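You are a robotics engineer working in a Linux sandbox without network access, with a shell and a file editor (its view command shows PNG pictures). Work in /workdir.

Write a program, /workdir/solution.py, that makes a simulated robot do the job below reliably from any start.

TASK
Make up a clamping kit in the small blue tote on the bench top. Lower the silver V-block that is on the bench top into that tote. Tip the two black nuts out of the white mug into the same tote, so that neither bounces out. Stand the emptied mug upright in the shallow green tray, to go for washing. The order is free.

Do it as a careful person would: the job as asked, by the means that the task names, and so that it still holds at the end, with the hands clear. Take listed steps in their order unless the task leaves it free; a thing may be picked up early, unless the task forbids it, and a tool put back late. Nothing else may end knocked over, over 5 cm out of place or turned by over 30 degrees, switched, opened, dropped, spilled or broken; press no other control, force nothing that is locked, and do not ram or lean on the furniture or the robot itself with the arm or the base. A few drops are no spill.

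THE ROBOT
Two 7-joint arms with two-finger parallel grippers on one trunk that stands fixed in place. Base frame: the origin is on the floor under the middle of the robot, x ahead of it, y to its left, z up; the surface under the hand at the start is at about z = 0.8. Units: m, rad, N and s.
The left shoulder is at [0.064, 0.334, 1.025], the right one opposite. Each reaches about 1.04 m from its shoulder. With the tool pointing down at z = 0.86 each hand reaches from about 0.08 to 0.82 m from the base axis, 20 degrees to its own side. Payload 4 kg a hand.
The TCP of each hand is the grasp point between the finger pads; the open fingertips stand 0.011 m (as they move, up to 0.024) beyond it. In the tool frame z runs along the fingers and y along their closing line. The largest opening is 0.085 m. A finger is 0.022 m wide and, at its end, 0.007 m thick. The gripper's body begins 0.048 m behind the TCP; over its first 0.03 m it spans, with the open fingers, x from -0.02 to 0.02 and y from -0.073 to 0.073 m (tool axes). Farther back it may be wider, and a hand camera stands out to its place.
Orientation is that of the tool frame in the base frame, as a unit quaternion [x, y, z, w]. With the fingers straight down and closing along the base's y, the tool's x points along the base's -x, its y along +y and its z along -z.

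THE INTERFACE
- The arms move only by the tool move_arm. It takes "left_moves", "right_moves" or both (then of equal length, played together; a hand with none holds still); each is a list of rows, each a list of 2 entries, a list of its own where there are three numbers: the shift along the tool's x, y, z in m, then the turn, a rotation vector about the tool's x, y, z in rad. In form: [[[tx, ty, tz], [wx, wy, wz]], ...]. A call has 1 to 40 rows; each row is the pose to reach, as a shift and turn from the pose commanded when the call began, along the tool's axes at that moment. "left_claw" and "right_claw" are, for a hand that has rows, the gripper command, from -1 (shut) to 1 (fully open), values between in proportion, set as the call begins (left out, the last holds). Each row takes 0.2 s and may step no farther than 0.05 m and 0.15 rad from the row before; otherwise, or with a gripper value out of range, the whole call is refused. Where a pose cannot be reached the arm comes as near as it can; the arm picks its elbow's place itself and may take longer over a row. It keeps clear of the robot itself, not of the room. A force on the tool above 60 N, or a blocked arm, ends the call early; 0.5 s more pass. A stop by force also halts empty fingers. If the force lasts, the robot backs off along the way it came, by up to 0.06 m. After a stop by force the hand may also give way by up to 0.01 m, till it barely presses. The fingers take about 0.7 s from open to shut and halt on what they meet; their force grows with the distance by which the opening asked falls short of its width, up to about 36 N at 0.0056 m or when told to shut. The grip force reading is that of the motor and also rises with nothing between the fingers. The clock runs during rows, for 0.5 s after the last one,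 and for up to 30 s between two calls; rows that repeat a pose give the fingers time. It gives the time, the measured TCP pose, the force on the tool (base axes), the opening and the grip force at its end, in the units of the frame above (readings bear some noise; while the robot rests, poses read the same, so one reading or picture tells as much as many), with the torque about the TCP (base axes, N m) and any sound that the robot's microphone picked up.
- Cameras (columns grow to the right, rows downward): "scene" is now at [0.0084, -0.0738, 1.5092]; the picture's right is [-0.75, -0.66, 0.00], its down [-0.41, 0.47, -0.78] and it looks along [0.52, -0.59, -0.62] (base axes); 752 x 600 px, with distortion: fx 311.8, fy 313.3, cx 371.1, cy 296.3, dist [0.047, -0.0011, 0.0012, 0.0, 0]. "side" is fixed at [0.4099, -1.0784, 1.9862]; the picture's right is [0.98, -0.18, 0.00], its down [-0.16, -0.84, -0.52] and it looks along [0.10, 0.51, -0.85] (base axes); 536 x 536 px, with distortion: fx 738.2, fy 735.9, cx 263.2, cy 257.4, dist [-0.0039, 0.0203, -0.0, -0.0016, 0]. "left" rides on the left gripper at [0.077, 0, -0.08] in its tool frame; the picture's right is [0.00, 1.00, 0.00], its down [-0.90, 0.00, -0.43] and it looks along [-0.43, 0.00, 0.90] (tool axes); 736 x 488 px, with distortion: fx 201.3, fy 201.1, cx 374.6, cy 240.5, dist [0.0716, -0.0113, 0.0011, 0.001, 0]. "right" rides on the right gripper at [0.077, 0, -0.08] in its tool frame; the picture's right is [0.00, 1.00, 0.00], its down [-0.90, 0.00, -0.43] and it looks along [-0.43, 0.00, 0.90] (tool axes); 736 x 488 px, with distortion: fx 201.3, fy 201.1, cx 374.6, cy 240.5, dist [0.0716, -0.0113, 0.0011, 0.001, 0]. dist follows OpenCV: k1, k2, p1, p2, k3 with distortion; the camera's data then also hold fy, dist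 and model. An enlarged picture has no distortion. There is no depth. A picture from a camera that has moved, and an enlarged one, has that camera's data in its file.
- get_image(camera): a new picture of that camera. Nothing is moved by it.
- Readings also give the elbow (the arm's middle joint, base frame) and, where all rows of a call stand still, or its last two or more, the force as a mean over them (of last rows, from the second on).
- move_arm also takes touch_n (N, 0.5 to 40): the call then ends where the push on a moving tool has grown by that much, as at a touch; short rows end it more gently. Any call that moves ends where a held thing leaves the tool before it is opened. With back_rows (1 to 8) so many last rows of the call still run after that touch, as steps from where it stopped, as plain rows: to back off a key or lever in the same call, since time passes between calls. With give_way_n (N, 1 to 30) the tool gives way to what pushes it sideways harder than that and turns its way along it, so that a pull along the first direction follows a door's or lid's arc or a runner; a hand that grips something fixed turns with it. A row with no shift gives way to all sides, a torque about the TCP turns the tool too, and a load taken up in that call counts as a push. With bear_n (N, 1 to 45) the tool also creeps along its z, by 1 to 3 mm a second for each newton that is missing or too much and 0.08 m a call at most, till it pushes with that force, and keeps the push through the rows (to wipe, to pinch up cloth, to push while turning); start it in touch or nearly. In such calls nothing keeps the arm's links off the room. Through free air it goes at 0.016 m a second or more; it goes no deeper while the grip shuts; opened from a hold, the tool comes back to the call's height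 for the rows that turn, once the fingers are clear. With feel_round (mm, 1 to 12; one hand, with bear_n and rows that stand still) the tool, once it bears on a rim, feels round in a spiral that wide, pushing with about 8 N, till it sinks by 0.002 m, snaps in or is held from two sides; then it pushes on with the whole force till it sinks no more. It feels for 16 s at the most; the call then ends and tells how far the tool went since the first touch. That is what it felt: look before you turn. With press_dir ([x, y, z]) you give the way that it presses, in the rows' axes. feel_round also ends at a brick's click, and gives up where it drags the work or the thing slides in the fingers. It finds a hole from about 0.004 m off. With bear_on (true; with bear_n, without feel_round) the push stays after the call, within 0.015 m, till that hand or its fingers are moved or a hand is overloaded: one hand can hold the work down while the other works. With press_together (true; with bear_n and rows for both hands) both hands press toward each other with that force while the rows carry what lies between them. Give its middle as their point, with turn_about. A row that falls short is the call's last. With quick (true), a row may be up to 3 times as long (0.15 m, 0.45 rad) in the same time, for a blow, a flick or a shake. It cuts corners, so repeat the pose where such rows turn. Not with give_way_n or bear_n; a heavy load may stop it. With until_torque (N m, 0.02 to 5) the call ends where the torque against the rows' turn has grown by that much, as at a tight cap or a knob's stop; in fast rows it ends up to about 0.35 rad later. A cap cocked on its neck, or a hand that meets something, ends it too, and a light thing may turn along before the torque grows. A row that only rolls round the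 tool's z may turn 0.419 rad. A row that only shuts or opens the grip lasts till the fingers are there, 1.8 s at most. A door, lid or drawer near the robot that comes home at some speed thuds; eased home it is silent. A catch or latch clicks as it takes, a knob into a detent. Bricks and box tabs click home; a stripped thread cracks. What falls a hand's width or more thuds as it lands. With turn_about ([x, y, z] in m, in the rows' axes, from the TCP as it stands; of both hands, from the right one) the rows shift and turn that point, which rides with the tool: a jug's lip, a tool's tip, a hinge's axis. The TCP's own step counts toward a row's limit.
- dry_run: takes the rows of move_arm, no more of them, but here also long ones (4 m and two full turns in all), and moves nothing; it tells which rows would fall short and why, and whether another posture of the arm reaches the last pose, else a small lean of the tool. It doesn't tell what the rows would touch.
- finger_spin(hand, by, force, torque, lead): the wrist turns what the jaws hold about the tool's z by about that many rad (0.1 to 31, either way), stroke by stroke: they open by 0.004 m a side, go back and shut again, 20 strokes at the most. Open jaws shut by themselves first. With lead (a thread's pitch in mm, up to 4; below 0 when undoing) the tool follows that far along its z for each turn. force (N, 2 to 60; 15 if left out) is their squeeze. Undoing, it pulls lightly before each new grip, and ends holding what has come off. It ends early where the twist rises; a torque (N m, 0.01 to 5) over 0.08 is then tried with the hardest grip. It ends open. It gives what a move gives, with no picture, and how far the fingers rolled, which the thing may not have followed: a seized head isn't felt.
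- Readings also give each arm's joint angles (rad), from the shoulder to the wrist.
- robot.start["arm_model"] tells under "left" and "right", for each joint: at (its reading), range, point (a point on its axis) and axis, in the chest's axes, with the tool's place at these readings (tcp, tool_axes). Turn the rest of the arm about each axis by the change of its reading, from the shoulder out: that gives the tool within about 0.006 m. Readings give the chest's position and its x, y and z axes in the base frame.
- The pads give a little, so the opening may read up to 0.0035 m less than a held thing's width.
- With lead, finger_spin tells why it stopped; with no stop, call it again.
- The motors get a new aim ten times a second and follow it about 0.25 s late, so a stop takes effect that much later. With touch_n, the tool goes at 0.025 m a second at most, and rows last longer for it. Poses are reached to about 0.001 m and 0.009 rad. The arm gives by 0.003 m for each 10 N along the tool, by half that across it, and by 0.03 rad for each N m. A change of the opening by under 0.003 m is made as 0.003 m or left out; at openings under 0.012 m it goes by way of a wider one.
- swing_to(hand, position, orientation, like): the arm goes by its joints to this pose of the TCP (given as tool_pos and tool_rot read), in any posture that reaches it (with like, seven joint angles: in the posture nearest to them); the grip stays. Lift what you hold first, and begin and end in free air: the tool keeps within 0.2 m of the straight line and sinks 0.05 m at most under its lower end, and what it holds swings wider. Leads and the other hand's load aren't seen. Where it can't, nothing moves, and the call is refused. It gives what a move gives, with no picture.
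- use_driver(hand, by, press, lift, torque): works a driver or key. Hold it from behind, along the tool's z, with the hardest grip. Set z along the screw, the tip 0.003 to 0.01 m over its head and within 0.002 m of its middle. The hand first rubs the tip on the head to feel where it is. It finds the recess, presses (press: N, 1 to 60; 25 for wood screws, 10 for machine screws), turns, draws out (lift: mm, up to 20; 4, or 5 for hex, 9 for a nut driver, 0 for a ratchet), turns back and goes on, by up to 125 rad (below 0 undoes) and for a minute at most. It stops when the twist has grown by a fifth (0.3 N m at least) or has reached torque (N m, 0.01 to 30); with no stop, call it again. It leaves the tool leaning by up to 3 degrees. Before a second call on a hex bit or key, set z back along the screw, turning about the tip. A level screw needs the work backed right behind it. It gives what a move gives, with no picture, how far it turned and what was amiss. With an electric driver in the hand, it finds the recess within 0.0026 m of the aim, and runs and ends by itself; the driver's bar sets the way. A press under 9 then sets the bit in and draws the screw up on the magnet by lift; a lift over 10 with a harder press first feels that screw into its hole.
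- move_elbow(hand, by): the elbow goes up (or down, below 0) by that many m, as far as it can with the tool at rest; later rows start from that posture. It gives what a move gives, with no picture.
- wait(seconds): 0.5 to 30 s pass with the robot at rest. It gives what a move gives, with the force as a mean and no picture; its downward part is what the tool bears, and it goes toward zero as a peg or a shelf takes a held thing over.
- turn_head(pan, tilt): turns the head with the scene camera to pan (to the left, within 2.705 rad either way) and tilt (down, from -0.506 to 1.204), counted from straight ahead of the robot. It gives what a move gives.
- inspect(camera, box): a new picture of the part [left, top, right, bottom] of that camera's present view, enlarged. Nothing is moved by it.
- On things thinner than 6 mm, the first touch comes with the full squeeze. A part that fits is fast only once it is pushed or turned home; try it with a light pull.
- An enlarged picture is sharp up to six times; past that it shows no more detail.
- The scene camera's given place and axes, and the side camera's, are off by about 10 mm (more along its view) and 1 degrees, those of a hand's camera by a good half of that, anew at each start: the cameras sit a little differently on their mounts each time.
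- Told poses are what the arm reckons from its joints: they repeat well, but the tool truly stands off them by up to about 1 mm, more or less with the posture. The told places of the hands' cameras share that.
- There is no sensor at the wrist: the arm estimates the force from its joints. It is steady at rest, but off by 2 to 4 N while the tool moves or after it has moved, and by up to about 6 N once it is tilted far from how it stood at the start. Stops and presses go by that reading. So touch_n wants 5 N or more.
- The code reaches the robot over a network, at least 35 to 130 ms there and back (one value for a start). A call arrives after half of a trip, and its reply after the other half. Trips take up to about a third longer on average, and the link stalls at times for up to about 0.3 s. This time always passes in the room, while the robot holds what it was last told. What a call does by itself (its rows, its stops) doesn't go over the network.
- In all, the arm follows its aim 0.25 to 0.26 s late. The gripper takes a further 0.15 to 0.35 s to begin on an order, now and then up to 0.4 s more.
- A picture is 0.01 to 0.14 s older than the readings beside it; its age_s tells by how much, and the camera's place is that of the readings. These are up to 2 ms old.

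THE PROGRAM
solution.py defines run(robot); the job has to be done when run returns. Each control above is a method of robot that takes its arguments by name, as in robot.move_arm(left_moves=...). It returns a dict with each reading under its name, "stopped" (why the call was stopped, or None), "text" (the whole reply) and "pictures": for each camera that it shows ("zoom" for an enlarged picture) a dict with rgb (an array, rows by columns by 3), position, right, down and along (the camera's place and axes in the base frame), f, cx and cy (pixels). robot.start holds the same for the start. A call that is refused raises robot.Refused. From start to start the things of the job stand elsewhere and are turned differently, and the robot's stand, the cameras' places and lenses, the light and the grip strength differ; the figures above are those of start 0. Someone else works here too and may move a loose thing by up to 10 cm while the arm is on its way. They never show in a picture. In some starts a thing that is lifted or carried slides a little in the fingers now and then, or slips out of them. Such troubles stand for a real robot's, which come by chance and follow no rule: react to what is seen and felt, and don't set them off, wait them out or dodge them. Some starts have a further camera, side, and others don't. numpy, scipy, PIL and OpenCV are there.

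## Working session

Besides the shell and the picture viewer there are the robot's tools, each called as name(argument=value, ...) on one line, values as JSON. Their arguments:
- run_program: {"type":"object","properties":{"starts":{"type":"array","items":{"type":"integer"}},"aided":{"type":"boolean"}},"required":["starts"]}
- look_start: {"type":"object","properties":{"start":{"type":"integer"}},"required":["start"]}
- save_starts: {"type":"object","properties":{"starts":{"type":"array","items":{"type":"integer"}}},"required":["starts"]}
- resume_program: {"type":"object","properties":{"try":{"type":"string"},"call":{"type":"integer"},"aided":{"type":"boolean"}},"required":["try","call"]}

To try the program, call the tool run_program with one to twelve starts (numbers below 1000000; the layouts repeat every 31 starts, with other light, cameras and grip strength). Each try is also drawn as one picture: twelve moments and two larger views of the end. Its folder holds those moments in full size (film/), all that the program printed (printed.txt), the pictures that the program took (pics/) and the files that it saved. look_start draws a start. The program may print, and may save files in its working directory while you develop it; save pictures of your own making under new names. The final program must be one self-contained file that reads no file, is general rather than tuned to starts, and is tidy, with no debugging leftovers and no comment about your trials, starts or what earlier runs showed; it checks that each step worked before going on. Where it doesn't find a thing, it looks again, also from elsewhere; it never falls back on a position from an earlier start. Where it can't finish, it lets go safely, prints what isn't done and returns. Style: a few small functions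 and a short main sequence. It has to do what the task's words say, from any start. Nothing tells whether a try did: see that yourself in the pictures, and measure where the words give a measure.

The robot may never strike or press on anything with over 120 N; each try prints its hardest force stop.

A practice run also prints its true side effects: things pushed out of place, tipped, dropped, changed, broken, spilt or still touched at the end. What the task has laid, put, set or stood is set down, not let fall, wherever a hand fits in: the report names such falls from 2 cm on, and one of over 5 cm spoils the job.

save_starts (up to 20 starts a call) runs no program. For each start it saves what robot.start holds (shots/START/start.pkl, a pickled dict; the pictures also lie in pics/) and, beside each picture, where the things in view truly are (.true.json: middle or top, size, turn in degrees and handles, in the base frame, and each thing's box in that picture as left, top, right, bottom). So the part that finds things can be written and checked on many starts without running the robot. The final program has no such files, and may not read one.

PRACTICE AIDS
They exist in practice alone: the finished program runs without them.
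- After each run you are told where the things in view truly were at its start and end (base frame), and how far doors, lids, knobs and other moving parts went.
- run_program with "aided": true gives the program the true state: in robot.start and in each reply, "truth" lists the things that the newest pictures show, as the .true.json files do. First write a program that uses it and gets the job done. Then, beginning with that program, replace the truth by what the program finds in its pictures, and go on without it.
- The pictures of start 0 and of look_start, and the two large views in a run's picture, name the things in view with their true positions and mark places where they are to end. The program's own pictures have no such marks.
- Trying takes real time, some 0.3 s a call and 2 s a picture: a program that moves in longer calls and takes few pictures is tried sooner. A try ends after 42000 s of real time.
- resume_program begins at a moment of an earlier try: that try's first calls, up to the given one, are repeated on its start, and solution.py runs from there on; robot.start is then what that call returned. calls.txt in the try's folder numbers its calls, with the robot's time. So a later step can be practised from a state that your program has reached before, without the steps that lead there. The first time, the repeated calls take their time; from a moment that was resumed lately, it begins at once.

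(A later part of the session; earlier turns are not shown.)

```bash
cd /workdir/dev && ls -la . parts && cat parts/10_head.py parts/30_plan.py
```

```text
.:
total 11392
drwxr-xr-x 3 agent agent    4096 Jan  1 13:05 .
drwxr-xr-x 7 agent agent    4096 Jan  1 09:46 ..
-rw-r--r-- 1 agent agent    1291 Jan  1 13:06 a.txt
-rw-r--r-- 1 agent agent    6605 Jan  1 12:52 aided_main.py
-rw-r--r-- 1 agent agent    1221 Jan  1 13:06 b.txt
-rw-r--r-- 1 agent agent     876 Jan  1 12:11 exp_main.py
-rw-r--r-- 1 agent agent 2653171 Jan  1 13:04 m.png
-rw-r--r-- 1 agent agent 4139879 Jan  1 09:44 m1.png
-rw-r--r-- 1 agent agent 4779204 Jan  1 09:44 m2.png
-rw-r--r-- 1 agent agent     765 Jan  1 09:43 mont.py
drwxr-xr-x 2 agent agent    4096 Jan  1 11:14 parts
-rw-r--r-- 1 agent agent     375 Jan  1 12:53 rep.sh
-rw-r--r-- 1 agent agent     496 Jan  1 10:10 showlog.py
-rw-r--r-- 1 agent agent    1902 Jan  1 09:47 t1.py
-rw-r--r-- 1 agent agent    1583 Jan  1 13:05 t10.py
-rw-r--r-- 1 agent agent    2089 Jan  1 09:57 t2.py
-rw-r--r-- 1 agent agent    1381 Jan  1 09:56 t3.py
-rw-r--r-- 1 agent agent     772 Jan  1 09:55 t4.py
-rw-r--r-- 1 agent agent    1131 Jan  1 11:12 t5.py
-rw-r--r-- 1 agent agent    1844 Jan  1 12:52 t6.py
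-rw-r--r-- 1 agent agent     410 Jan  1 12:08 t7.py
-rw-r--r-- 1 agent agent     527 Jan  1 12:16 t8.py
-rw-r--r-- 1 agent agent    1239 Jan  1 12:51 t9.py
-rw-r--r-- 1 agent agent    1481 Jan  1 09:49 util.py

parts:
total 36
drwxr-xr-x 2 agent agent  4096 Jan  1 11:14 .
drwxr-xr-x 3 agent agent  4096 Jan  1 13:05 ..
-rw-r--r-- 1 agent agent  2843 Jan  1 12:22 10_head.py
-rw-r--r-- 1 agent agent 13880 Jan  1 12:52 30_plan.py
-rw-r--r-- 1 agent agent  6295 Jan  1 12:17 40_arm.py
"""Make up the clamping kit: V-block into the blue tote, nuts tipped in after it, mug into the green tray.

The right hand does the work and its camera does the looking. Poses are 4 x 4 matrices in the base frame.
"""
import itertools
from collections import namedtuple

import cv2
import numpy as np
from scipy.optimize import least_squares
from scipy.spatial.transform import Rotation

BENCH = 0.8
SIZE = {"tote": np.array([0.200, 0.140, 0.100]), "tray": np.array([0.280, 0.200, 0.080]),
        "block": np.array([0.050, 0.044, 0.040]), "mug": np.array([0.078, 0.078, 0.095])}
BIN_WALL, BIN_FLOOR = 0.009, 0.005
MUG_R, MUG_H, HANDLE_OUT = 0.039, 0.095, 0.077
OPEN, BLOCK_OPENING = 0.085, 0.066
SHOULDER, UPPER_ARM, FOREARM, HAND = np.array([0.062, -0.333, 1.025]), 0.421, 0.314, 0.310
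LOAD = 0.5
UP = np.array([0.0, 0.0, 1.0])
rad = np.radians


class Trouble(Exception):
    """A step did not work; the message says how."""


# ---------------------------------------------------------------- poses

def shift(x=0.0, y=0.0, z=0.0):
    xyz = np.stack(np.broadcast_arrays(x, y, z), -1)
    pose = np.tile(np.eye(4), xyz.shape[:-1] + (1, 1))
    pose[..., :3, 3] = xyz
    return pose


def turn(axis, angle):
    i, j = {"x": (1, 2), "y": (2, 0), "z": (0, 1)}[axis]
    pose = np.tile(np.eye(4), np.shape(angle) + (1, 1))
    pose[..., i, i] = pose[..., j, j] = np.cos(angle)
    pose[..., j, i], pose[..., i, j] = np.sin(angle), -np.sin(angle)
    return pose


def from_vector(six):
    pose = shift(*six[:3])
    pose[:3, :3] = Rotation.from_rotvec(six[3:]).as_matrix()
    return pose


def to_vector(pose):
    return np.r_[pose[:3, 3], Rotation.from_matrix(pose[:3, :3]).as_rotvec()]


def standing(x, y, yaw, z=BENCH):
    """Pose of a thing, whose origin is the middle of its foot."""
    return shift(x, y, z) @ turn("z", yaw)


def pointing(x, y, z, heading, lean):
    """Tool pose that leans from straight down toward the heading, with the camera on that side."""
    return shift(x, y, z) @ turn("z", heading) @ turn("y", -lean) @ turn("x", np.pi)


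def apply(pose, points):
    return points @ np.swapaxes(pose[..., :3, :3], -1, -2) + pose[..., None, :3, 3]


inverse = np.linalg.inv


def unit(v):
    return v / (np.linalg.norm(v, axis=-1, keepdims=True) + 1e-12)


def wrap(angle):
    return (angle + np.pi) % (2 * np.pi) - np.pi


def yaw_of(pose):
    return np.arctan2(pose[..., 1, 0], pose[..., 0, 0])


def bearing(pose):
    """Direction from the shoulder to a pose."""
    return np.arctan2(pose[..., 1, 3] - SHOULDER[1], pose[..., 0, 3] - SHOULDER[0])


def grid(*axes):
    return [a.ravel() for a in np.meshgrid(*axes, indexing="ij")]


def span(half, step):
    return np.arange(-round(half / step), round(half / step) + 1) * step

CAMERA = shift(0.077, 0, -0.08) @ turn("y", -rad(25.5)) @ turn("z", np.pi / 2)

# ---------------------------------------------------------------- room to move

def balls(radius, xs, ys, zs):
    x, y, z = grid(xs, ys, zs)
    return np.c_[x, y, z, np.full(len(x), radius)]


def hand_balls(width):
    """The hand at this opening as balls (x, y, z, radius) in the tool frame."""
    swing = np.arcsin((width / 2 - 0.0055) / 0.0575)
    knuckle = np.array([width / 2 + 0.0077, 0.0575 * np.cos(swing) - 0.077])
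    outer = knuckle + [0.018, -0.0065]
    crank = np.array([0.031, -0.083]) + 0.032 * np.array([np.sin(swing + 0.99), np.cos(swing + 0.99)])
    pad = np.array([width / 2 + 0.007, knuckle[1]])
    links = [(pad + [0, 0.038], pad + [0, 0.011], 0.005, 4), ([0.013, -0.077], knuckle, 0.013, 6),
             (knuckle + [0.004, 0.003], outer, 0.007, 3), (outer, crank, 0.007, 6)]
    parts = [balls(0.007, [-half, half], [-y, y], [z])
             for first, last, half, count in links for y, z in np.linspace(first, last, count)]
    ring = np.arange(12) * np.pi / 6
    parts += [np.c_[0.029 * np.cos(ring), 0.029 * np.sin(ring), np.full((12, 2), [-0.111, 0.010])],
              balls(0.040, [0], [0], np.linspace(-0.135, -0.215, 4)), balls(0.050, [0], [0], [-0.25, -0.28, -0.31]),
              balls(0.015, [0], [-0.027, 0.027], [-0.085]), balls(0.014, [0], [-0.011, 0.011], [-0.062]),
              balls(0.006, [-0.051], [-0.012, 0, 0.012], [-0.086, -0.096, -0.106, -0.116]),
              balls(0.006, [-0.036], [-0.012, 0, 0.012], [-0.086]),
              balls(0.021, [0.079], [0], [-0.1]), balls(0.013, [0.055], [0], [-0.118]),
              balls(0.020, [0.055], [-0.035, 0, 0.035], [-0.152])]
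    return np.vstack(parts)


def thing_balls(name):
    if name == "block":
        return balls(0.003, *[np.linspace(-h, h, 4) for h in SIZE[name][:2] / 2 - 0.002], [0.002, 0.02, 0.038])
    angle, z = grid(np.arange(16) * np.pi / 8, np.linspace(0.005, MUG_H - 0.005, 6))
    body = np.c_[0.033 * np.cos(angle), 0.033 * np.sin(angle), z, np.full(len(z), 0.007)]
    return np.vstack([body, balls(0.008, [0.052, HANDLE_OUT - 0.007], [0], np.linspace(0.03, 0.08, 4))])


def loaded_hand(width, name, grip):
    """Hand and held thing as balls; grip is the thing's pose in the tool frame."""
    load = thing_balls(name)
    return np.vstack([hand_balls(width), np.c_[apply(grip, load[:, :3]), load[:, 3]]])


def outside(*excess):
    """Signed distance to a solid, from how far a point lies beyond each of its bounds."""
    return np.sqrt(sum(np.maximum(e, 0) ** 2 for e in excess)) + np.minimum(np.maximum.reduce(excess), 0)


def distance(name, points):
    """Signed distance from points, in a thing's own frame, to that thing."""
    x, y, z = np.moveaxis(points, -1, 0)
    if name == "wall":
        return np.where(z > 0.28, -0.015, 0.025) - x
    if name == "handle":
        return outside(abs(x - 0.056) - 0.021, abs(y) - 0.008, z - 0.089)
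    if name == "mug":
        return np.minimum(outside(np.hypot(x, y) - MUG_R, z - MUG_H), distance("handle", points))
    length, width, height = SIZE[name]
    if name == "block":
        return outside(abs(x) - length / 2, abs(y) - width / 2, z - height)
    ring = abs(outside(abs(x) - (length - BIN_WALL) / 2, abs(y) - (width - BIN_WALL) / 2)) - BIN_WALL / 2
    return outside(ring, z - height)


def clearance(poses, body, obstacles):
    """Least gap between the balls of a body and the obstacles, for each tool pose."""
    flat = poses.reshape(-1, 4, 4)
    gaps = np.full(len(flat), np.inf)
    for first in range(0, len(flat), 2000):
        part = slice(first, first + 2000)
        for name, place in obstacles.items():
            points = apply((inverse(place) @ flat[part]).astype(np.float32), body[:, :3].astype(np.float32))
            gaps[part] = np.minimum(gaps[part], (distance(name, points) - body[:, 3]).min(-1))
    return gaps.reshape(poses.shape[:-2])


def strain(poses, load=LOAD):
    """How near to the limits of its joints and shoulder motor the arm must go: 0 at ease, 1 and more beyond them."""
    across, along = poses[..., :3, 1], poses[..., :3, 2]
    wrist = poses[..., :3, 3] - HAND * along - SHOULDER
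    length = np.linalg.norm(wrist, axis=-1, keepdims=True)
    line = wrist / length
    ahead = (UPPER_ARM ** 2 - FOREARM ** 2 + length ** 2) / (2 * length)
    aside = np.sqrt(np.maximum(UPPER_ARM ** 2 - ahead ** 2, 1e-4))
    side = unit(np.cross(UP, line))
    best = np.inf
    for swivel in span(0.8, 0.4):
        elbow = ahead * line + aside * (np.cos(swivel) * np.cross(line, side) + np.sin(swivel) * side)
        forearm = unit(wrist - elbow)
        bend = np.arccos(np.clip((forearm * along).sum(-1), -1, 1))
        roll = np.arccos(np.clip(-(unit(np.cross(forearm, along)) * across).sum(-1), -1, 1))
        best = np.minimum(best, np.maximum((bend - 1.7) / 0.3, (roll - 2.2) / 0.8).clip(0) + 0.2 * abs(swivel))
    elbow, kg = ahead * line + aside * np.cross(line, side), np.asarray(load)[..., None]
    lever = (5.02 + kg) * elbow + (3.04 + kg) * (wrist - elbow) + (1.07 + kg) * HAND * along
    moment = 9.81 * (lever * unit(elbow * [1, 1, 0])).sum(-1)
    reach = length[..., 0]
    return np.maximum.reduce([best, (reach - 0.70) / 0.033, (0.33 - reach) / 0.07, (moment - 31.0) / 2.4])


def others(world, *names):
    return {name: place for name, place in world.items() if name not in names}


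def angle_between(a, b):
    return np.arccos((((a[..., :3, :3] * b[..., :3, :3]).sum((-1, -2)) - 1) / 2).clip(-1, 1))


def between(a, b, step, swing):
    """Poses that lead evenly from a to b."""
    move, spin = b[:3, 3] - a[:3, 3], to_vector(inverse(a) @ b)[3:]
    count = int(max(np.linalg.norm(move) / step, np.linalg.norm(spin) / swing)) + 1
    return [shift(*move * t) @ a @ from_vector(np.r_[0, 0, 0, spin * t]) for t in np.arange(1, count + 1) / count]


def filled(start, keys, step, swing):
    return np.array([p for a, b in zip([start, *keys], keys) for p in between(a, b, step, swing)])


def plans(build, bounds, body, obstacles, tries=8, load=LOAD):
    """Yield tool paths that are free and in reach, the best first and each turned unlike those before it.

    build turns columns of free parameters, drawn within bounds, into paths and their costs.
    """
    random, (low, high), given = np.random.default_rng(0), np.array(bounds).T, []
    for _ in range(tries):
        choices = random.uniform(low, high, (8000, len(low)))
        for spread in (0.12, 0.08, 0.06, 0.04, 0.03, 0.02, 0.01, 0.0):
            paths, cost = build(*choices.T)
            effort = strain(paths, load).max(-1)
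            cost = cost + effort.clip(0, 1) ** 2 + 20 * (effort - 0.9).clip(0)
            cost += sum(30 * (angle_between(paths[:, -1], end) < 0.3) for end in given)
            near = np.argsort(cost)[:1200]
            gap = clearance(paths[near], body, obstacles).min(-1)
            order = np.argsort(cost[near] + 4 * (1 - gap / 0.016).clip(0) ** 2)[:50]
            best, elite = near[order[0]], choices[near[order]]
            drift = spread * (high - low) * random.normal(size=(20, *elite.shape))
            choices = np.vstack([elite, *np.clip(elite + drift * (random.random(drift.shape) < 0.6), low, high)])
        given.append(paths[best, -1])
        if effort[best] < 1 and gap[order[0]] > -0.002:
            yield paths[best]


def from_above(poses, rises, backs):
    """Paths that come down to each pose from above, and from behind by backs for each metre of height."""
    back = (unit(poses[:, :3, 0] * [1, 1, 0]) * backs[:, None])[:, None] * rises[:, None]
    return shift(-back[..., 0], -back[..., 1], rises) @ poses[:, None]


# ---------------------------------------------------------------- plans

def block_grasps(world):
    block, tote = world["block"], world["tote"]
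    leans = rad(np.arange(0, 36, 5))
    short = strain(pointing(tote[0, 3], tote[1, 3], BENCH + 0.1, bearing(tote), leans)) > 0.7
    fitting = rad(5) * short.sum()

    def build(quarter, skew, lean, side, height, ahead, back):
        heading = yaw_of(block) + np.floor(quarter) * np.pi / 2
        poses = standing(block[0, 3], block[1, 3], heading + skew, block[2, 3] + height)
        poses = poses @ turn("x", side) @ pointing(ahead - 0.008 * np.sin(lean), 0, 0, 0, lean)
        cost = (2 * abs(lean - fitting) + 0.1 * abs(wrap(heading - bearing(block))) + 3 * abs(skew) + 5 * abs(side)
                + 60 * abs(height - 0.032) + 60 * abs(ahead) + 0.5 * back)
        paths = from_above(poses, np.array([0.125, 0.09, 0.06, 0.04, 0.02, 0]), back)
        return paths, cost + strain(paths[:, -2]).clip(0.5, 1.5)

    bounds = [(0, 3.999), (-0.25, 0.25), (0, rad(62)), (-0.2, 0.2), (0.031, 0.038), (-0.008, 0.008), (0, 0.6)]
    return plans(build, bounds, hand_balls(BLOCK_OPENING), others(world, "block"), load=0)


def lift(world, pose, body):
    """A path that raises a held thing over the bins, after sliding it nearer if the arm can't bear it so far out."""
    rises = np.array([0, 0.001, 0.002, 0.003, 0.004, 0.02, 0.04, 0.06, 0.09, 0.125])

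    def build(direction, slide, drift):
        way = slide.clip(0)[:, None] * (rises / 0.004).clip(0, 1) + drift[:, None] * rises
        paths = shift(way * np.cos(direction)[:, None], way * np.sin(direction)[:, None], rises) @ pose
        return paths, 30 * slide.clip(0) + 0.5 * drift

    found = plans(build, [(0, 2 * np.pi), (-0.15, 0.15), (0, 0.6)], body, world, tries=1, load=LOAD * (rises > 0.01))
    return next(found, shift(z=rises) @ pose)[4:]


def lowerings(world, name, target, grip, width, spot_cost, slack):
    """Paths that lower the held thing to the floor of a bin, out of level by slack times 35 degrees at most."""
    hinge = np.arctan2(*inverse(grip)[1::-1, 1]) + np.pi / 2
    length, breadth, depth = SIZE[target]
    corners = balls(0, [-0.025, 0.025], [-0.022, 0.022], [0])[:, :3]

    def build(x, y, heading, tip, side, back):
        tilt = turn("x", side * slack) @ turn("y", tip * slack) @ turn("z", -hinge)
        foot = BIN_FLOOR - apply(tilt, corners)[..., 2].min(-1)
        yaw = heading + bearing(world[target]) - yaw_of(world[target])
        poses = world[target] @ standing(x, y, yaw, foot) @ tilt @ inverse(grip)
        cost = spot_cost(x, y) + 3 * abs(tip) + 5 * abs(side) + 0.1 * abs(heading) + 0.5 * back
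        return from_above(poses, np.linspace(depth + 0.02, 0, 8), back), cost

    bounds = [(0.04 - length / 2, length / 2 - 0.04), (0.035 - breadth / 2, breadth / 2 - 0.035), (-2.2, 2.2),
              (-0.2, 0.6), (-0.22, 0.22), (0, 0.5)]
    return plans(build, bounds, loaded_hand(width, name, grip), others(world, name), load=np.linspace(LOAD, 0.15, 8))


def block_lowerings(world, grip, width):
    return lowerings(world, "block", "tote", grip, width + 0.006, lambda x, y: 0.6 - 12 * abs(x), slack=1)


def mug_lowerings(world, grip):
    return lowerings(world, "mug", "tray", grip, OPEN, lambda x, y: 4 * np.hypot(x, y), slack=0)


def mug_grasps(world):
    """Paths to a slanted hold across the mug, just under its rim and clear of the handle."""
    mug = world["mug"]

    def build(heading, lean):
        poses = pointing(mug[0, 3], mug[1, 3], mug[2, 3] + MUG_H - 0.026, heading + bearing(mug), lean)
        back = np.array([0.09, 0.09, 0.065, 0.045, 0.025, 0]) + 0.004
        paths = shift(z=np.array([0.06, 0, 0, 0, 0, 0])) @ poses[:, None] @ shift(z=-back)
        return paths, 6 * (rad(56) - lean) + 0.3 * abs(heading)

    return plans(build, [(-2.6, 2.6), rad([42, 56])], hand_balls(OPEN), {**others(world, "mug"), "handle": mug})


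TILTS = rad([80, 90, 98, 106, 114, 122, 130])


def pourings(world, grip):
    """Paths that tip the held mug about its lip, low over the free part of the tote."""
    tote = world["tote"]
    far_side = np.arctan2(*inverse(grip)[1::-1, 2])

    def build(x, y, heading, roll, height, rise):
        yaw = heading + np.pi + bearing(tote) - yaw_of(tote)
        flight = np.stack([np.c_[x + d * np.cos(yaw), y + d * np.sin(yaw), 0 * x + 0.03] for d in (0, 0.03, 0.06)])
        room = (SIZE["tote"][:2] / 2 - BIN_WALL - abs(flight[..., :2])).min((0, 2))
        apart = distance("block", apply(inverse(world["block"]) @ tote, flight[1:])).min(0)
        cost = 5 * (1 - room / 0.045).clip(0) ** 2 + (1 - apart / 0.03).clip(0, 1) + 50 * height + 5 * rise
        heights = SIZE["tote"][2] + height[:, None] + rise[:, None] * np.array([1, 1, 0.5, 0, 0, 0, 0])
        lips = tote @ standing(x[:, None], y[:, None], yaw[:, None], heights + 0.04 * (TILTS < rad(85)))
        in_mug = shift(-MUG_R, 0, -MUG_H) @ turn("z", roll - far_side) @ inverse(grip)
        return lips @ turn("y", TILTS) @ in_mug[:, None], cost + 0.15 * abs(heading)

    bounds = [(-0.07, 0.07), (-0.04, 0.04), (-2.0, 2.0), (-0.9, 0.9), (-0.03, 0.07), (0, 0.06)]
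    return plans(build, bounds, loaded_hand(0.078, "mug", grip), others(world, "mug"), tries=14, load=0.4)



def lookouts(point, heading, slant, reach, body, obstacles, lean=None):
    """Yield poses from which the camera sees a point, as nearly as may be from this heading, slant and reach."""
    turned, lower, nearer = grid(span(1.5, 0.15), rad(np.arange(-16, 49, 8)), np.array([0, 0.04, 0.08, -0.05]))
    headings, slants = bearing(shift(*point)) + heading + turned, (slant + lower).clip(0, rad(62))
    sight = pointing(0, 0, 0, headings, slants)[:, :3, 2] * (reach - nearer)[:, None]
    poses = pointing(0, 0, 0, headings, slants + rad(14) if lean is None else lean)
    poses[:, :3, 3] = point - sight - (poses @ CAMERA)[:, :3, 3]
    effort = strain(poses, load=0)
    cost = abs(turned) + 2 * abs(lower) + 6 * abs(nearer) + 2 * effort
    cost[(effort > 0.7) | (clearance(poses, body, obstacles) < 0.025)] = np.inf
    for _ in range(8):
        best = np.argmin(cost)
        if cost[best] < np.inf:
            yield poses[best][None]
        cost[angle_between(poses, poses[best]) < 0.25] = np.inf
```

```bash
cd /workdir/dev && cat parts/40_arm.py aided_main.py
```

```text
# ---------------------------------------------------------------- the arm

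HOME = pointing(0.40, -0.40, 1.17, 0, rad(32))
HOME_JOINTS = [0.0, -0.2, 0.0, 1.6, 0.0, 1.2, 0.0]
PARKED = pointing(0.27, 0.36, 1.2, 0, 0)
PARKED_JOINTS = [0.0, -0.1, 0.0, 1.6, 0.0, 1.6, 0.0]
STEP, SWING = 0.04, 0.13


class Arm:
    """The right arm and its gripper."""

    def __init__(self, robot):
        self.robot, self.reading = robot, robot.start
        self.body = hand_balls(OPEN)
        model, chest = robot.start["arm_model"]["right"], np.array(robot.start["chest position"])
        self.points, self.axes = model["point"] + chest, unit(np.array(model["axis"]))
        self.zero, self.limits = np.array(model["at"]), np.array(model["range"]).T
        self.tool = shift(*model["tcp"] + chest)
        self.tool[:3, :3] = np.transpose(model["tool_axes"])

    @property
    def pose(self):
        pose = shift(*self.reading["right_tool_pos"])
        pose[:3, :3] = Rotation.from_quat(self.reading["right_tool_rot"]).as_matrix()
        return pose

    @property
    def width(self):
        return self.reading["right_width"]

    def links(self, joints):
        """Tool pose, joint places and joint axes at these joint angles."""
        spins = np.tile(np.eye(4), (7, 1, 1))
        spins[:, :3, :3] = Rotation.from_rotvec(self.axes * (joints - self.zero)[:, None]).as_matrix()
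        chain = np.array(list(itertools.accumulate(shift(*self.points.T) @ spins @ shift(*-self.points.T), np.matmul)))
        points = apply(chain, self.points[:, None])[:, 0]
        return chain[-1] @ self.tool, points, np.einsum("nij,nj->ni", chain[:, :3, :3], self.axes)

    def ease(self, keys):
        """Least room that the joints, and the elbow over the bench, would keep on the way through these poses."""
        joints, room = np.array(self.reading["right_joint angles"]), []
        for pose in filled(self.pose, keys, 0.02, 0.06):
            tool, points, axes = self.links(joints)
            jacobian = np.vstack([np.cross(axes, tool[:3, 3] - points).T, axes.T])
            miss = np.r_[pose[:3, 3] - tool[:3, 3], to_vector(pose @ inverse(tool))[3:]]
            joints = joints + jacobian.T @ np.linalg.solve(jacobian @ jacobian.T + 1e-4 * np.eye(6), miss)
            room.append(min(*joints - self.limits[0], *self.limits[1] - joints, 3 * (points[3, 2] - 1.08)))
        self.last = joints
        return min(room[len(room) // 4:])

    def rows(self, poses):
        return [to_vector(step).reshape(2, 3).tolist() for step in inverse(self.pose) @ poses]

    def can_follow(self, way, path):
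        poses = filled(self.pose, way, STEP, SWING) if way else []
        poses = np.array([*poses[::len(poses) // 33 + 1], *path])
        try:
            return "fall short" not in self.robot.dry_run(right_moves=self.rows(poses))["text"]
        except self.robot.Refused:
            return False

    def is_at(self, pose):
        return np.linalg.norm(self.pose[:3, 3] - pose[:3, 3]) < 0.012 and angle_between(self.pose, pose) < 0.06

    def follow(self, keys, step=STEP, swing=SWING, **options):
        """Move through the poses; returns why the arm stopped early, or None."""
        poses = filled(self.pose, keys, step, swing)
        for part in np.array_split(poses, len(poses) // 40 + 1):
            self.reading = self.robot.move_arm(right_moves=self.rows(part), **options)
            if self.reading["stopped"] or not self.is_at(part[-1]):
                return self.reading["stopped"] or "it fell short"

    def go(self, keys, **options):
        stopped = self.follow(keys, **options)
        if stopped:
            raise Trouble(f"the arm stopped: {stopped}")

    def set_opening(self, width):
        claw = float(np.clip(2 * width / OPEN - 1, -1, 1))
        self.reading = self.robot.move_arm(right_moves=[[[0, 0, 0], [0, 0, 0]]] * 3, right_claw=claw)
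        self.body = hand_balls(self.width)

    def swing(self, hand, pose, like):
        quaternion = Rotation.from_matrix(pose[:3, :3]).as_quat().tolist()
        self.reading = self.robot.swing_to(hand=hand, position=pose[:3, 3].tolist(), orientation=quaternion, like=like)

    def ways(self, start, obstacles, upright):
        """Yield key poses of free ways to a pose: straight, then by higher places where the wrist unwinds."""
        here = self.pose
        least = min(0.02, clearance(np.array([here, start]), self.body, obstacles).min() - 0.002)
        lean = np.arccos(-here[2, 2]) if upright is not None else rad(30)
        ways = [[]]
        for rise, share in itertools.product((0.0, 0.06, 0.12), (0.5, 0.9)):
            via = shift(*(1 - share) * here[:3, 3] + share * start[:3, 3] + rise * UP)
            ways.append([pointing(*via[:3, 3], bearing(via), lean)])
        ways.append([pointing(0.5, -0.4, 1.1, 0, lean)])
        for way in ways:
            poses = filled(here, [*way, start], 0.02, 0.1)
            level = upright is None or (poses @ upright)[:, 2, 2].min() > np.cos(TILTS[0] + 0.05)
            if level and clearance(poses, self.body, obstacles).min() > least:
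                yield [*way, start]

    def approach(self, paths, obstacles, upright=None):
        """Go to the start of the first path that the arm can follow at ease, else of the easiest; returns the path.

        upright is the pose, in the tool frame, of a held mug that must not be tipped on the way.
        """
        def options():
            tight = []
            for path in paths:
                for way in self.ways(path[0], obstacles, upright):
                    tight.append((self.ease([*way, *path]), way, path))
                    if tight[-1][0] > 0.15:
                        yield tight.pop()
            yield from sorted(tight, key=lambda option: -option[0])[:12]

        for _, way, path in options():
            if not self.can_follow(way, path[1:]):
                continue
            self.way_back = [*way[-2::-1], self.pose]
            stopped = self.follow(way)
            if not stopped and (len(path) == 1 or self.can_follow([], path[1:])):
                return path
            if self.reading["stopped"]:
                raise Trouble(f"the arm stopped: {stopped}")
            self.go(self.way_back)
        raise Trouble("found no way that the arm can reach")


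import pickle
LOG=[];OUT=[];SEEN={}
NAMES=dict(block='vee block',tote='small parts tote',mug='mug',tray='finished parts tote')
def say(*a): OUT.append(' '.join(str(x) for x in a))
def pack(p): 
    q=dict(p);q['rgb']=cv2.imencode('.png',p['rgb'])[1];return q
def note(arm,tag):
    r=arm.reading
    say(tag,'t',r['clock'],'w',r['right_width'],'ff',r['right_finger_force'],'F',r['right_ft_force'],'q',np.round(r['right_joint angles'],1),'ez %.2f'%r['right_elbow'][2],str(r['stopped'])[:70],[l for l in r['text'].split('\n') if l.startswith('heard')])
def shot(arm,world,tag,target=None,radius=0.1):
    if target is None: r=arm.robot.get_image(camera='right');p=r['pictures']['right']
    else:
        c=arm.robot.start['pictures']['right'];d=apply(inverse(arm.pose@CAMERA),np.array([target]))[0]
        u,v=c['cx']+c['f']*d[0]/d[2],c['cy']+c['f']*d[1]/d[2];h=max(41,c['f']*radius/d[2])
        box=[max(0,u-1.5*h),max(0,v-h),min(735,u+1.5*h),min(487,v+h)]
        r=arm.robot.inspect(camera='right',box=[int(b) for b in box]);p=r['pictures']['zoom']
    LOG.append(dict(tag=tag,pic=pack(p),pose=arm.pose,truth=r.get('truth'),width=arm.width))
    tr=take(world,r)
    for t in tr:
        if t['name'] in ('vee block','mug') and t['centre'][2]>0.87: say('    held',tag,t['name'],(apply(inverse(arm.pose),np.array([t['centre']]))[0]*1e3).round(),t['tilt'])
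        if t['name'] in NAMES.values():
            c=np.array(t.get('centre',t.get('top')))
            if t['name'] in SEEN and np.linalg.norm((c-SEEN[t['name']][0])[:2])>0.003 and (max(c[2],SEEN[t['name']][0][2])<0.87 or 'tote' in t['name']): say('   ~~',tag,t['name'],SEEN[t['name']],'->',c,t['yaw'],t.get('tilt'))
            SEEN[t['name']]=(c,t['yaw'],tag)
def take(world,r):
    tr=r.get('truth') or []
    if isinstance(tr,dict): tr=tr['things']
    for k,n in NAMES.items():
        for t in tr:
            if t['name']==n:
                c=np.array(t.get('centre',t.get('top')));a=rad(t['yaw'])
                if k=='mug': c=c-0.019*np.array([np.cos(a),np.sin(a),0])
                if c[2]<0.87 or k in('tote','tray'): world[k]=standing(c[0],c[1],a)
    return tr
def run(robot):
    arm=Arm(robot);world={}
    take(world,robot.start)
    try: job(arm,world)
    except Trouble as e: say('TROUBLE',e);note(arm,'trouble')
    except Exception:
        import traceback;say(traceback.format_exc())
    finally:
        pickle.dump(LOG,open('log.pkl','wb'));open('out.txt','w').write('\n'.join(OUT)+'\n')
def view(arm,world,point,heading,slant,reach,lean=None):
    arm.approach(lookouts(point,heading,rad(slant),reach,arm.body,world,lean),world)
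def moved(a,b): return max(np.abs(a[k]-b[k])[:3,3].max() for k in a)>0.004
def reach(arm,world,plan,tag,zoom=None,upright=None):
    for attempt in range(4):
        path=arm.approach(plan(),world,upright);old=dict(world);shot(arm,world,tag)
        if zoom: shot(arm,world,tag+'z',world[zoom][:3,3]+[0,0,SIZE[zoom][2]/2],0.1)
        if not moved(old,world): return path
def retry(arm,world,step,name):
    for attempt in range(4):
        try: return step(arm,world)
        except Trouble as e:
            say('RETRY',e);note(arm,'retry')
            if 'left the tool' not in str(e): raise
            shot(arm,world,'slipped');say('    ',[t for t in LOG[-1]['truth'] if t['name']==NAMES[name] or 'nut' in t['name']])
            arm.go([shift(z=0.05)@arm.pose]);arm.set_opening(OPEN);arm.go([HOME]);shot(arm,world,'refind')
            say('    ',[t for t in LOG[-1]['truth'] if t['name']==NAMES[name] or 'nut' in t['name']])
def job(arm,world):
    arm.swing('left',PARKED,PARKED_JOINTS);arm.swing('right',HOME,HOME_JOINTS)
    shot(arm,world,'home')
    world['wall']=standing(0.92,0,0) if abs(yaw_of(world['mug'])+np.pi/2)<.3 else standing(1.0,0.1,np.pi/4)
    c=(world['tote'][:3,3]+world['tray'][:3,3])/2
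    for p,off,dist,sl in ((world['tray'][:3,3]*.4+c*.6,1.2,0.40,8),(c,0,0.33,24),(world['tote'][:3,3]*.4+c*.6,-1.2,0.40,8)):
        view(arm,world,p,off,sl,dist);shot(arm,world,'survey')
    retry(arm,world,do_block,'block')
    retry(arm,world,do_mug,'mug')
    view(arm,world,world['tote'][:3,3],0,0,0.35);shot(arm,world,'final',world['tote'][:3,3]+[0,0,.05],0.13)
    say('DONE',[(t['name'],t['centre']) for t in LOG[-1]['truth'] if 'nut' in t['name']])
def do_block(arm,world):
    view(arm,world,world['block'][:3,3],0.3,10,0.3);shot(arm,world,'block',world['block'][:3,3]+[0,0,.02],0.1)
    arm.set_opening(BLOCK_OPENING)
    path=reach(arm,world,lambda:block_grasps(world),'preblock','block')
    arm.go(path[1:],step=0.02);note(arm,'at block')
    arm.set_opening(0);note(arm,'gripped');width=arm.width
    grip=inverse(arm.pose)@world.pop('block');arm.body=loaded_hand(width,'block',grip)
    arm.go(lift(world,arm.pose,arm.body),step=0.02);note(arm,'lifted');shot(arm,{},'heldblock')
    path=reach(arm,world,lambda:block_lowerings(world,grip,width),'overtote');world.pop('block',None)
    say('   stop',arm.follow([*path[1:],shift(z=-0.008)@path[-1]],step=0.01,touch_n=7));note(arm,'touch');say('  dz',(arm.pose-path[-1])[:3,3].round(4))
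    world['block']=arm.pose@grip
    arm.set_opening(width+0.012)
    arm.go(path[-2::-1],step=0.02);shot(arm,world,'placed');arm.set_opening(OPEN)
def do_mug(arm,world):
    view(arm,world,world['mug'][:3,3]+[0,0,0.05],-0.3,0,0.3);shot(arm,world,'mug',world['mug'][:3,3]+[0,0,.05],0.1)
    path=reach(arm,world,lambda:mug_grasps(world),'premug')
    arm.go(path[1:],step=0.02);note(arm,'at mug')
    arm.set_opening(0);note(arm,'gripped')
    grip=inverse(arm.pose)@world.pop('mug');arm.body=loaded_hand(0.078,'mug',grip);lean=np.arccos(-arm.pose[2,2])
    say('    grip',(apply(grip,np.array([[0.019,0,0.0475]]))[0]*1e3).round())
    arm.go(lift(world,arm.pose,arm.body),step=0.02);note(arm,'lifted');shot(arm,{},'heldmug')
    path=arm.approach(pourings(world,grip),world,grip);note(arm,'ready');shot(arm,{},'ready')
    for k,p in enumerate(path[1:]):
        arm.go([p],step=0.012,swing=0.05);note(arm,'tilt %d'%np.degrees(TILTS[k+1]))
    arm.go([*path[-2::-1],*arm.way_back],step=0.025);note(arm,'back');shot(arm,world,'poured')
    view(arm,world,world['tray'][:3,3]+[0,0,0.06],0,50,0.33,lean);shot(arm,world,'seetray')
    path=reach(arm,world,lambda:mug_lowerings(world,grip),'overtray')
    say('   stop',arm.follow([*path[1:],shift(z=-0.008)@path[-1]],step=0.01,touch_n=7));note(arm,'touch');say('  dz',(arm.pose-path[-1])[:3,3].round(4))
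    world['mug']=arm.pose@grip
    arm.set_opening(OPEN)
    arm.go([arm.pose@shift(z=-0.07),shift(z=0.08)@arm.pose@shift(z=-0.07)],step=0.02);shot(arm,world,'stood')
```

```bash
cd /workdir/dev && cat t10.py t2.py t6.py showlog.py util.py mont.py rep.sh
```

```text
import t2
from t2 import *
def deep(world):
    mug=world['mug']
    def build(heading,lean,depth):
        short=0.0425-0.048*np.sin(lean)+0.02*np.cos(lean)
        poses=standing(mug[0,3],mug[1,3],heading+bearing(mug),mug[2,3]+MUG_H-depth)@pointing(-short,0,0,0,lean)
        back=np.array([0.08,0.08,0.06,0.04,0.02,0])
        paths=shift(z=np.array([0.06,0,0,0,0,0]))@poses[:,None]@shift(z=-back)
        return paths,4*abs(rad(69)-lean)+0.3*abs(heading)+100*abs(depth-0.046)
    return plans(build,[(-2.6,2.6),rad([62,76]),(0.04,0.05)],hand_balls(OPEN),{**others(world,'mug'),'handle':mug},load=0)
for s in eval(sys.argv[1]):
    w=world_of(load(s)[1]);w['block']=w['tote']@shift(0.02,0,0.005)
    g=next(deep(w),None)
    if g is None: print(s,'no grasp');continue
    deg=lambda p:(round(np.degrees(wrap(yaw_of(p)-bearing(p)))),round(np.degrees(np.arccos(-p[2,2]))))
    hb=hand_balls(OPEN);low=(apply(g[-1],hb[:,:3])[:,2]-hb[:,3]).min()
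    o=f"{s} {deg(g[-1])} z{g[-1,2,3]:.3f} low{low:.3f} c{clearance(g,hb,{**others(w,'mug'),'handle':w['mug']}).min()*1e3:.0f} s{strain(g).max():.1f}"
    grip=inverse(g[-1])@w['mug']
    p=next(pourings(w,grip),None)
    if p is not None:
        m=p[3]@grip;o+=f"|pour z{apply(m,thing_balls('mug')[5:96:6,:3])[:,2].min()-.008:.3f} c{clearance(p,loaded_hand(.078,'mug',grip),others(w,'mug')).min()*1e3:.0f} s{strain(p).max():.1f}"
    p=next(mug_lowerings(w,grip),None)
    if p is not None: o+=f"|tray{deg(p[-1])} c{clearance(p,loaded_hand(OPEN,'mug',grip),others(w,'mug')).min()*1e3:.0f} s{strain(p).max():.1f}"
    print(o,flush=True)
import time,sys
from util import *
exec(open('parts/10_head.py').read()+open('parts/30_plan.py').read())
np.set_printoptions(precision=3,suppress=True)
def world_of(T):
    w={}
    for k,n in dict(block='vee block',tote='small parts tote',mug='mug',tray='finished parts tote').items():
        t=get(T,n);c=t.get('centre',t.get('top'));w[k]=standing(c[0],c[1],rad(t['yaw']))
    a=yaw_of(w['mug'])
    t=get(T,'mug');h=np.array(t['handles'][0]);
    w['mug']=standing(*(h[:2]-0.0715*np.array([np.cos(a),np.sin(a)])),a)
    w['wall']=standing(0.92,0,0) if abs(a+np.pi/2)<.1 else standing(1.0,0.1,np.pi/4)
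    return w
if __name__=='__main__':
  for s in range(31):
    d,T=load(s);w=world_of(T);t0=time.time()
    deg=lambda p:(round(np.degrees(wrap(yaw_of(p)-bearing(p)))),round(np.degrees(np.arccos(-p[2,2]))),round(np.degrees(np.arcsin(p[2,1]))))
    g=next(block_grasps(w),None)
    if g is None: print(s,'no grasp');continue
    grip=inverse(g[-1])@w['block']
    p=next(block_lowerings(w,grip,0.05),None)
    if p is None: print(s,'no place',deg(g[-1]));continue
    o=f"{s:2d} pick{deg(g[-1])} c{clearance(g,hand_balls(.066),others(w,'block')).min()*1e3:.0f} s{strain(g).max():.1f}|put{deg(p[-1])} c{clearance(p,loaded_hand(.056,'block',grip),others(w,'block')).min()*1e3:.0f} s{strain(p).max():.1f} {((inverse(w['tote'])@p[-1]@grip)[:2,3]*1e3).round()}"
    w['block']=p[-1]@grip
    g=next(mug_grasps(w));grip=inverse(g[-1])@w['mug']
    o+=f"|mug{deg(g[-1])[:2]} c{clearance(g,hand_balls(OPEN),{**others(w,'mug'),'handle':w['mug']}).min()*1e3:.0f} s{strain(g).max():.1f}"
    p=next(pourings(w,grip));m=p[3]@grip
    o+=f"|pour az{np.degrees(wrap(np.arctan2(p[-1,1,2],p[-1,0,2])-bearing(p[-1]))):.0f} z{apply(m,thing_balls('mug')[5:96:6,:3])[:,2].min()-.008:.3f} c{clearance(p,loaded_hand(.078,'mug',grip),others(w,'mug')).min()*1e3:.0f} s{strain(p).max():.1f}"
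    p=next(mug_lowerings(w,grip))
    o+=f"|tray{deg(p[-1])[:2]} c{clearance(p,loaded_hand(OPEN,'mug',grip),others(w,'mug')).min()*1e3:.0f} s{strain(p).max():.1f} t{time.time()-t0:.0f}"
    print(o.replace(', ',','))
import time,sys
from t2 import *
exec(open('parts/40_arm.py').read())
class Sim(Arm):
    def can_follow(s,k,p): return True
    def follow(s,keys,**o):
        s.e=s.ease(keys);s.reading=dict(s.reading);s.reading['right_joint angles']=s.last
        s.reading['right_tool_pos']=keys[-1][:3,3];s.reading['right_tool_rot']=Rotation.from_matrix(keys[-1][:3,:3]).as_quat()
        s.n=len(keys)
class Rb: pass
def counted(g,c):
    for p in g:
        c[0]+=1;yield p
for s in eval(sys.argv[1]):
    d,T=load(s);w=world_of(T);t0=time.time();r=Rb();r.start=d;a=Sim(r)
    a.reading=dict(d);a.reading['right_joint angles']=[-0.073, -0.316, 0.19, 1.859, -0.091, 1.054, 0.29];a.reading['right_tool_pos']=HOME[:3,3];a.reading['right_tool_rot']=Rotation.from_matrix(HOME[:3,:3]).as_quat()
    o=f'{s:2d}'
    def do(tag,g,up=None):
        global o
        c=[0];p=a.approach(counted(g,c),w,up);e=a.e;n=a.n;a.go(p[1:]);q=a.last
        o+=f'|{tag} #{c[0]}{"v" if n>1 else ""} e{min(e,a.e):.2f} l{np.degrees(np.arccos(-p[-1,2,2])):.0f} s{strain(p).max():.1f} c{1e3*clearance(p,a.body,others(w,"mug" if tag=="mug" else "block" if tag=="pick" else 0)).min():.0f}';return p
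    a.body=hand_balls(.066);g=do('pick',block_grasps(w));grip=inverse(g[-1])@w.pop('block');a.body=loaded_hand(.05,'block',grip);l=lift(w,a.pose,a.body);o+=f' slide{np.linalg.norm((l[0]-a.pose)[:2,3]):.2f} s{strain(l).max():.1f} c{1e3*clearance(l,a.body,w).min():.0f}';a.go(l)
    p=do('put',block_lowerings(w,grip,.05));w['block']=p[-1]@grip;a.go(p[-2::-1]);a.body=hand_balls(OPEN)
    a.go([HOME])
    g=do('mug',mug_grasps(w));grip=inverse(g[-1])@w.pop('mug');a.body=loaded_hand(.078,'mug',grip);a.go(lift(w,a.pose,a.body))
    p=do('pour',pourings(w,grip),grip);a.go([*p[-2::-1],*a.way_back])
    do('tray',mug_lowerings(w,grip))
    print(o,'t%.0f'%(time.time()-t0),flush=True)
import sys
from mont import *
def loadlog(d):
    L=pickle.load(open(f'{d}/log.pkl','rb'))
    for e in L: e['pic']['rgb']=cv2.imdecode(e['pic']['rgb'],1)
    return L
if __name__=='__main__':
    L=loadlog(sys.argv[1]);ims=[]
    for i,e in enumerate(L):
        if len(sys.argv)>2 and e['tag'] not in sys.argv[2].split(','): continue
        im=e['pic']['rgb'][...,::-1].copy();cv2.putText(im,f"{i} {e['tag']}",(10,30),0,1,(0,255,255),2);ims.append(im)
    cv2.imwrite('m.png',mont(ims,4,490))
import pickle, json, glob, numpy as np, cv2
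def load(s):
    d=pickle.load(open(f'/workdir/shots/{s}/start.pkl','rb'))
    T={}
    for f in glob.glob(f'/workdir/shots/{s}/pics/*.true.json'):
        for t in json.load(open(f))['things']:
            key=(t['name'],tuple(t.get('centre',t.get('top'))))
            T[key]=t
    return d,list(T.values())
def get(T,n):
    r=[t for t in T if t['name']==n]
    return r[0] if r else None
def project(p,P):
    d=P-p['position'];z=d@p['along'];z=np.where(z>1e-3,z,np.nan);x=d@p['right']/z;y=d@p['down']/z
    if 'dist' in p:
        k1,k2,p1,p2,k3=p['dist'];r2=np.minimum(x*x+y*y,5);k=1+k1*r2+k2*r2*r2+k3*r2**3
        x,y=x*k+2*p1*x*y+p2*(r2+2*x*x),y*k+p1*(r2+2*y*y)+2*p2*x*y
    return np.stack([p['cx']+p['f']*x,p['cy']+p.get('fy',p['f'])*y],-1)
def top(p,z,x0=0.1,x1=1.3,y0=-1.3,y1=0.7,res=0.0025):
    X,Y=np.meshgrid(np.arange(x1,x0,-res),np.arange(y1,y0,-res),indexing='ij')
    uv=np.nan_to_num(project(p,np.dstack([X,Y,X*0+z])),nan=-9).astype(np.float32)
    return cv2.remap(p['rgb'],uv[...,0],uv[...,1],cv2.INTER_LINEAR)
def ray(p,u,v):
    K=np.array([[p['f'],0,p['cx']],[0,p.get('fy',p['f']),p['cy']],[0,0,1]])
    x,y=cv2.undistortPoints(np.array([[[u,v]]],float),K,p.get('dist',np.zeros(5)))[0,0]
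    d=p['along']+x*p['right']+y*p['down'];return p['position'],d/np.linalg.norm(d)
def tri(rs):
    A=sum(np.eye(3)-np.outer(d,d) for o,d in rs);b=sum((np.eye(3)-np.outer(d,d))@o for o,d in rs);return np.linalg.solve(A,b)
import sys
from util import *
def mont(ims,cols,w):
    out=[]
    h=max(int(i.shape[0]*w/i.shape[1]) for i in ims)
    for i in ims:
        r=cv2.resize(i,(w,int(i.shape[0]*w/i.shape[1])),interpolation=cv2.INTER_AREA if w<i.shape[1] else cv2.INTER_CUBIC)
        o=np.zeros((h,w,3),np.uint8);o[:r.shape[0]]=r;out.append(o)
    while len(out)%cols: out.append(np.zeros_like(out[0]))
    return np.vstack([np.hstack(out[i:i+cols]) for i in range(0,len(out),cols)])
if __name__=='__main__':
    cam=sys.argv[1];a,b=int(sys.argv[2]),int(sys.argv[3])
    ims=[]
    for s in range(a,b):
        d,T=load(s);im=d['pictures'][cam]['rgb'][...,::-1].copy()
        cv2.putText(im,str(s),(10,40),0,1.3,(0,255,255),3);ims.append(im)
    cv2.imwrite('m.png',mont(ims,4,480))
for d in "$@"; do echo "== $d"; grep -E "RETRY|TROUBLE|~~|held|dz|heard|Error|Refused|trouble|stop " $d/out.txt | sed -E 's/ t [0-9.]+ w.*ez/ ez/;s/stopped in row//;s/\(right hand\)//;s/; the commanded.*//;s/the force on the tool changed by as much as was asked/touch/' | grep -v '^ *~*\^' | cut -c1-150 | tr '\n' ';' | sed 's/  */ /g;s/held //g;s/vee block/B/g'; echo; done
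```

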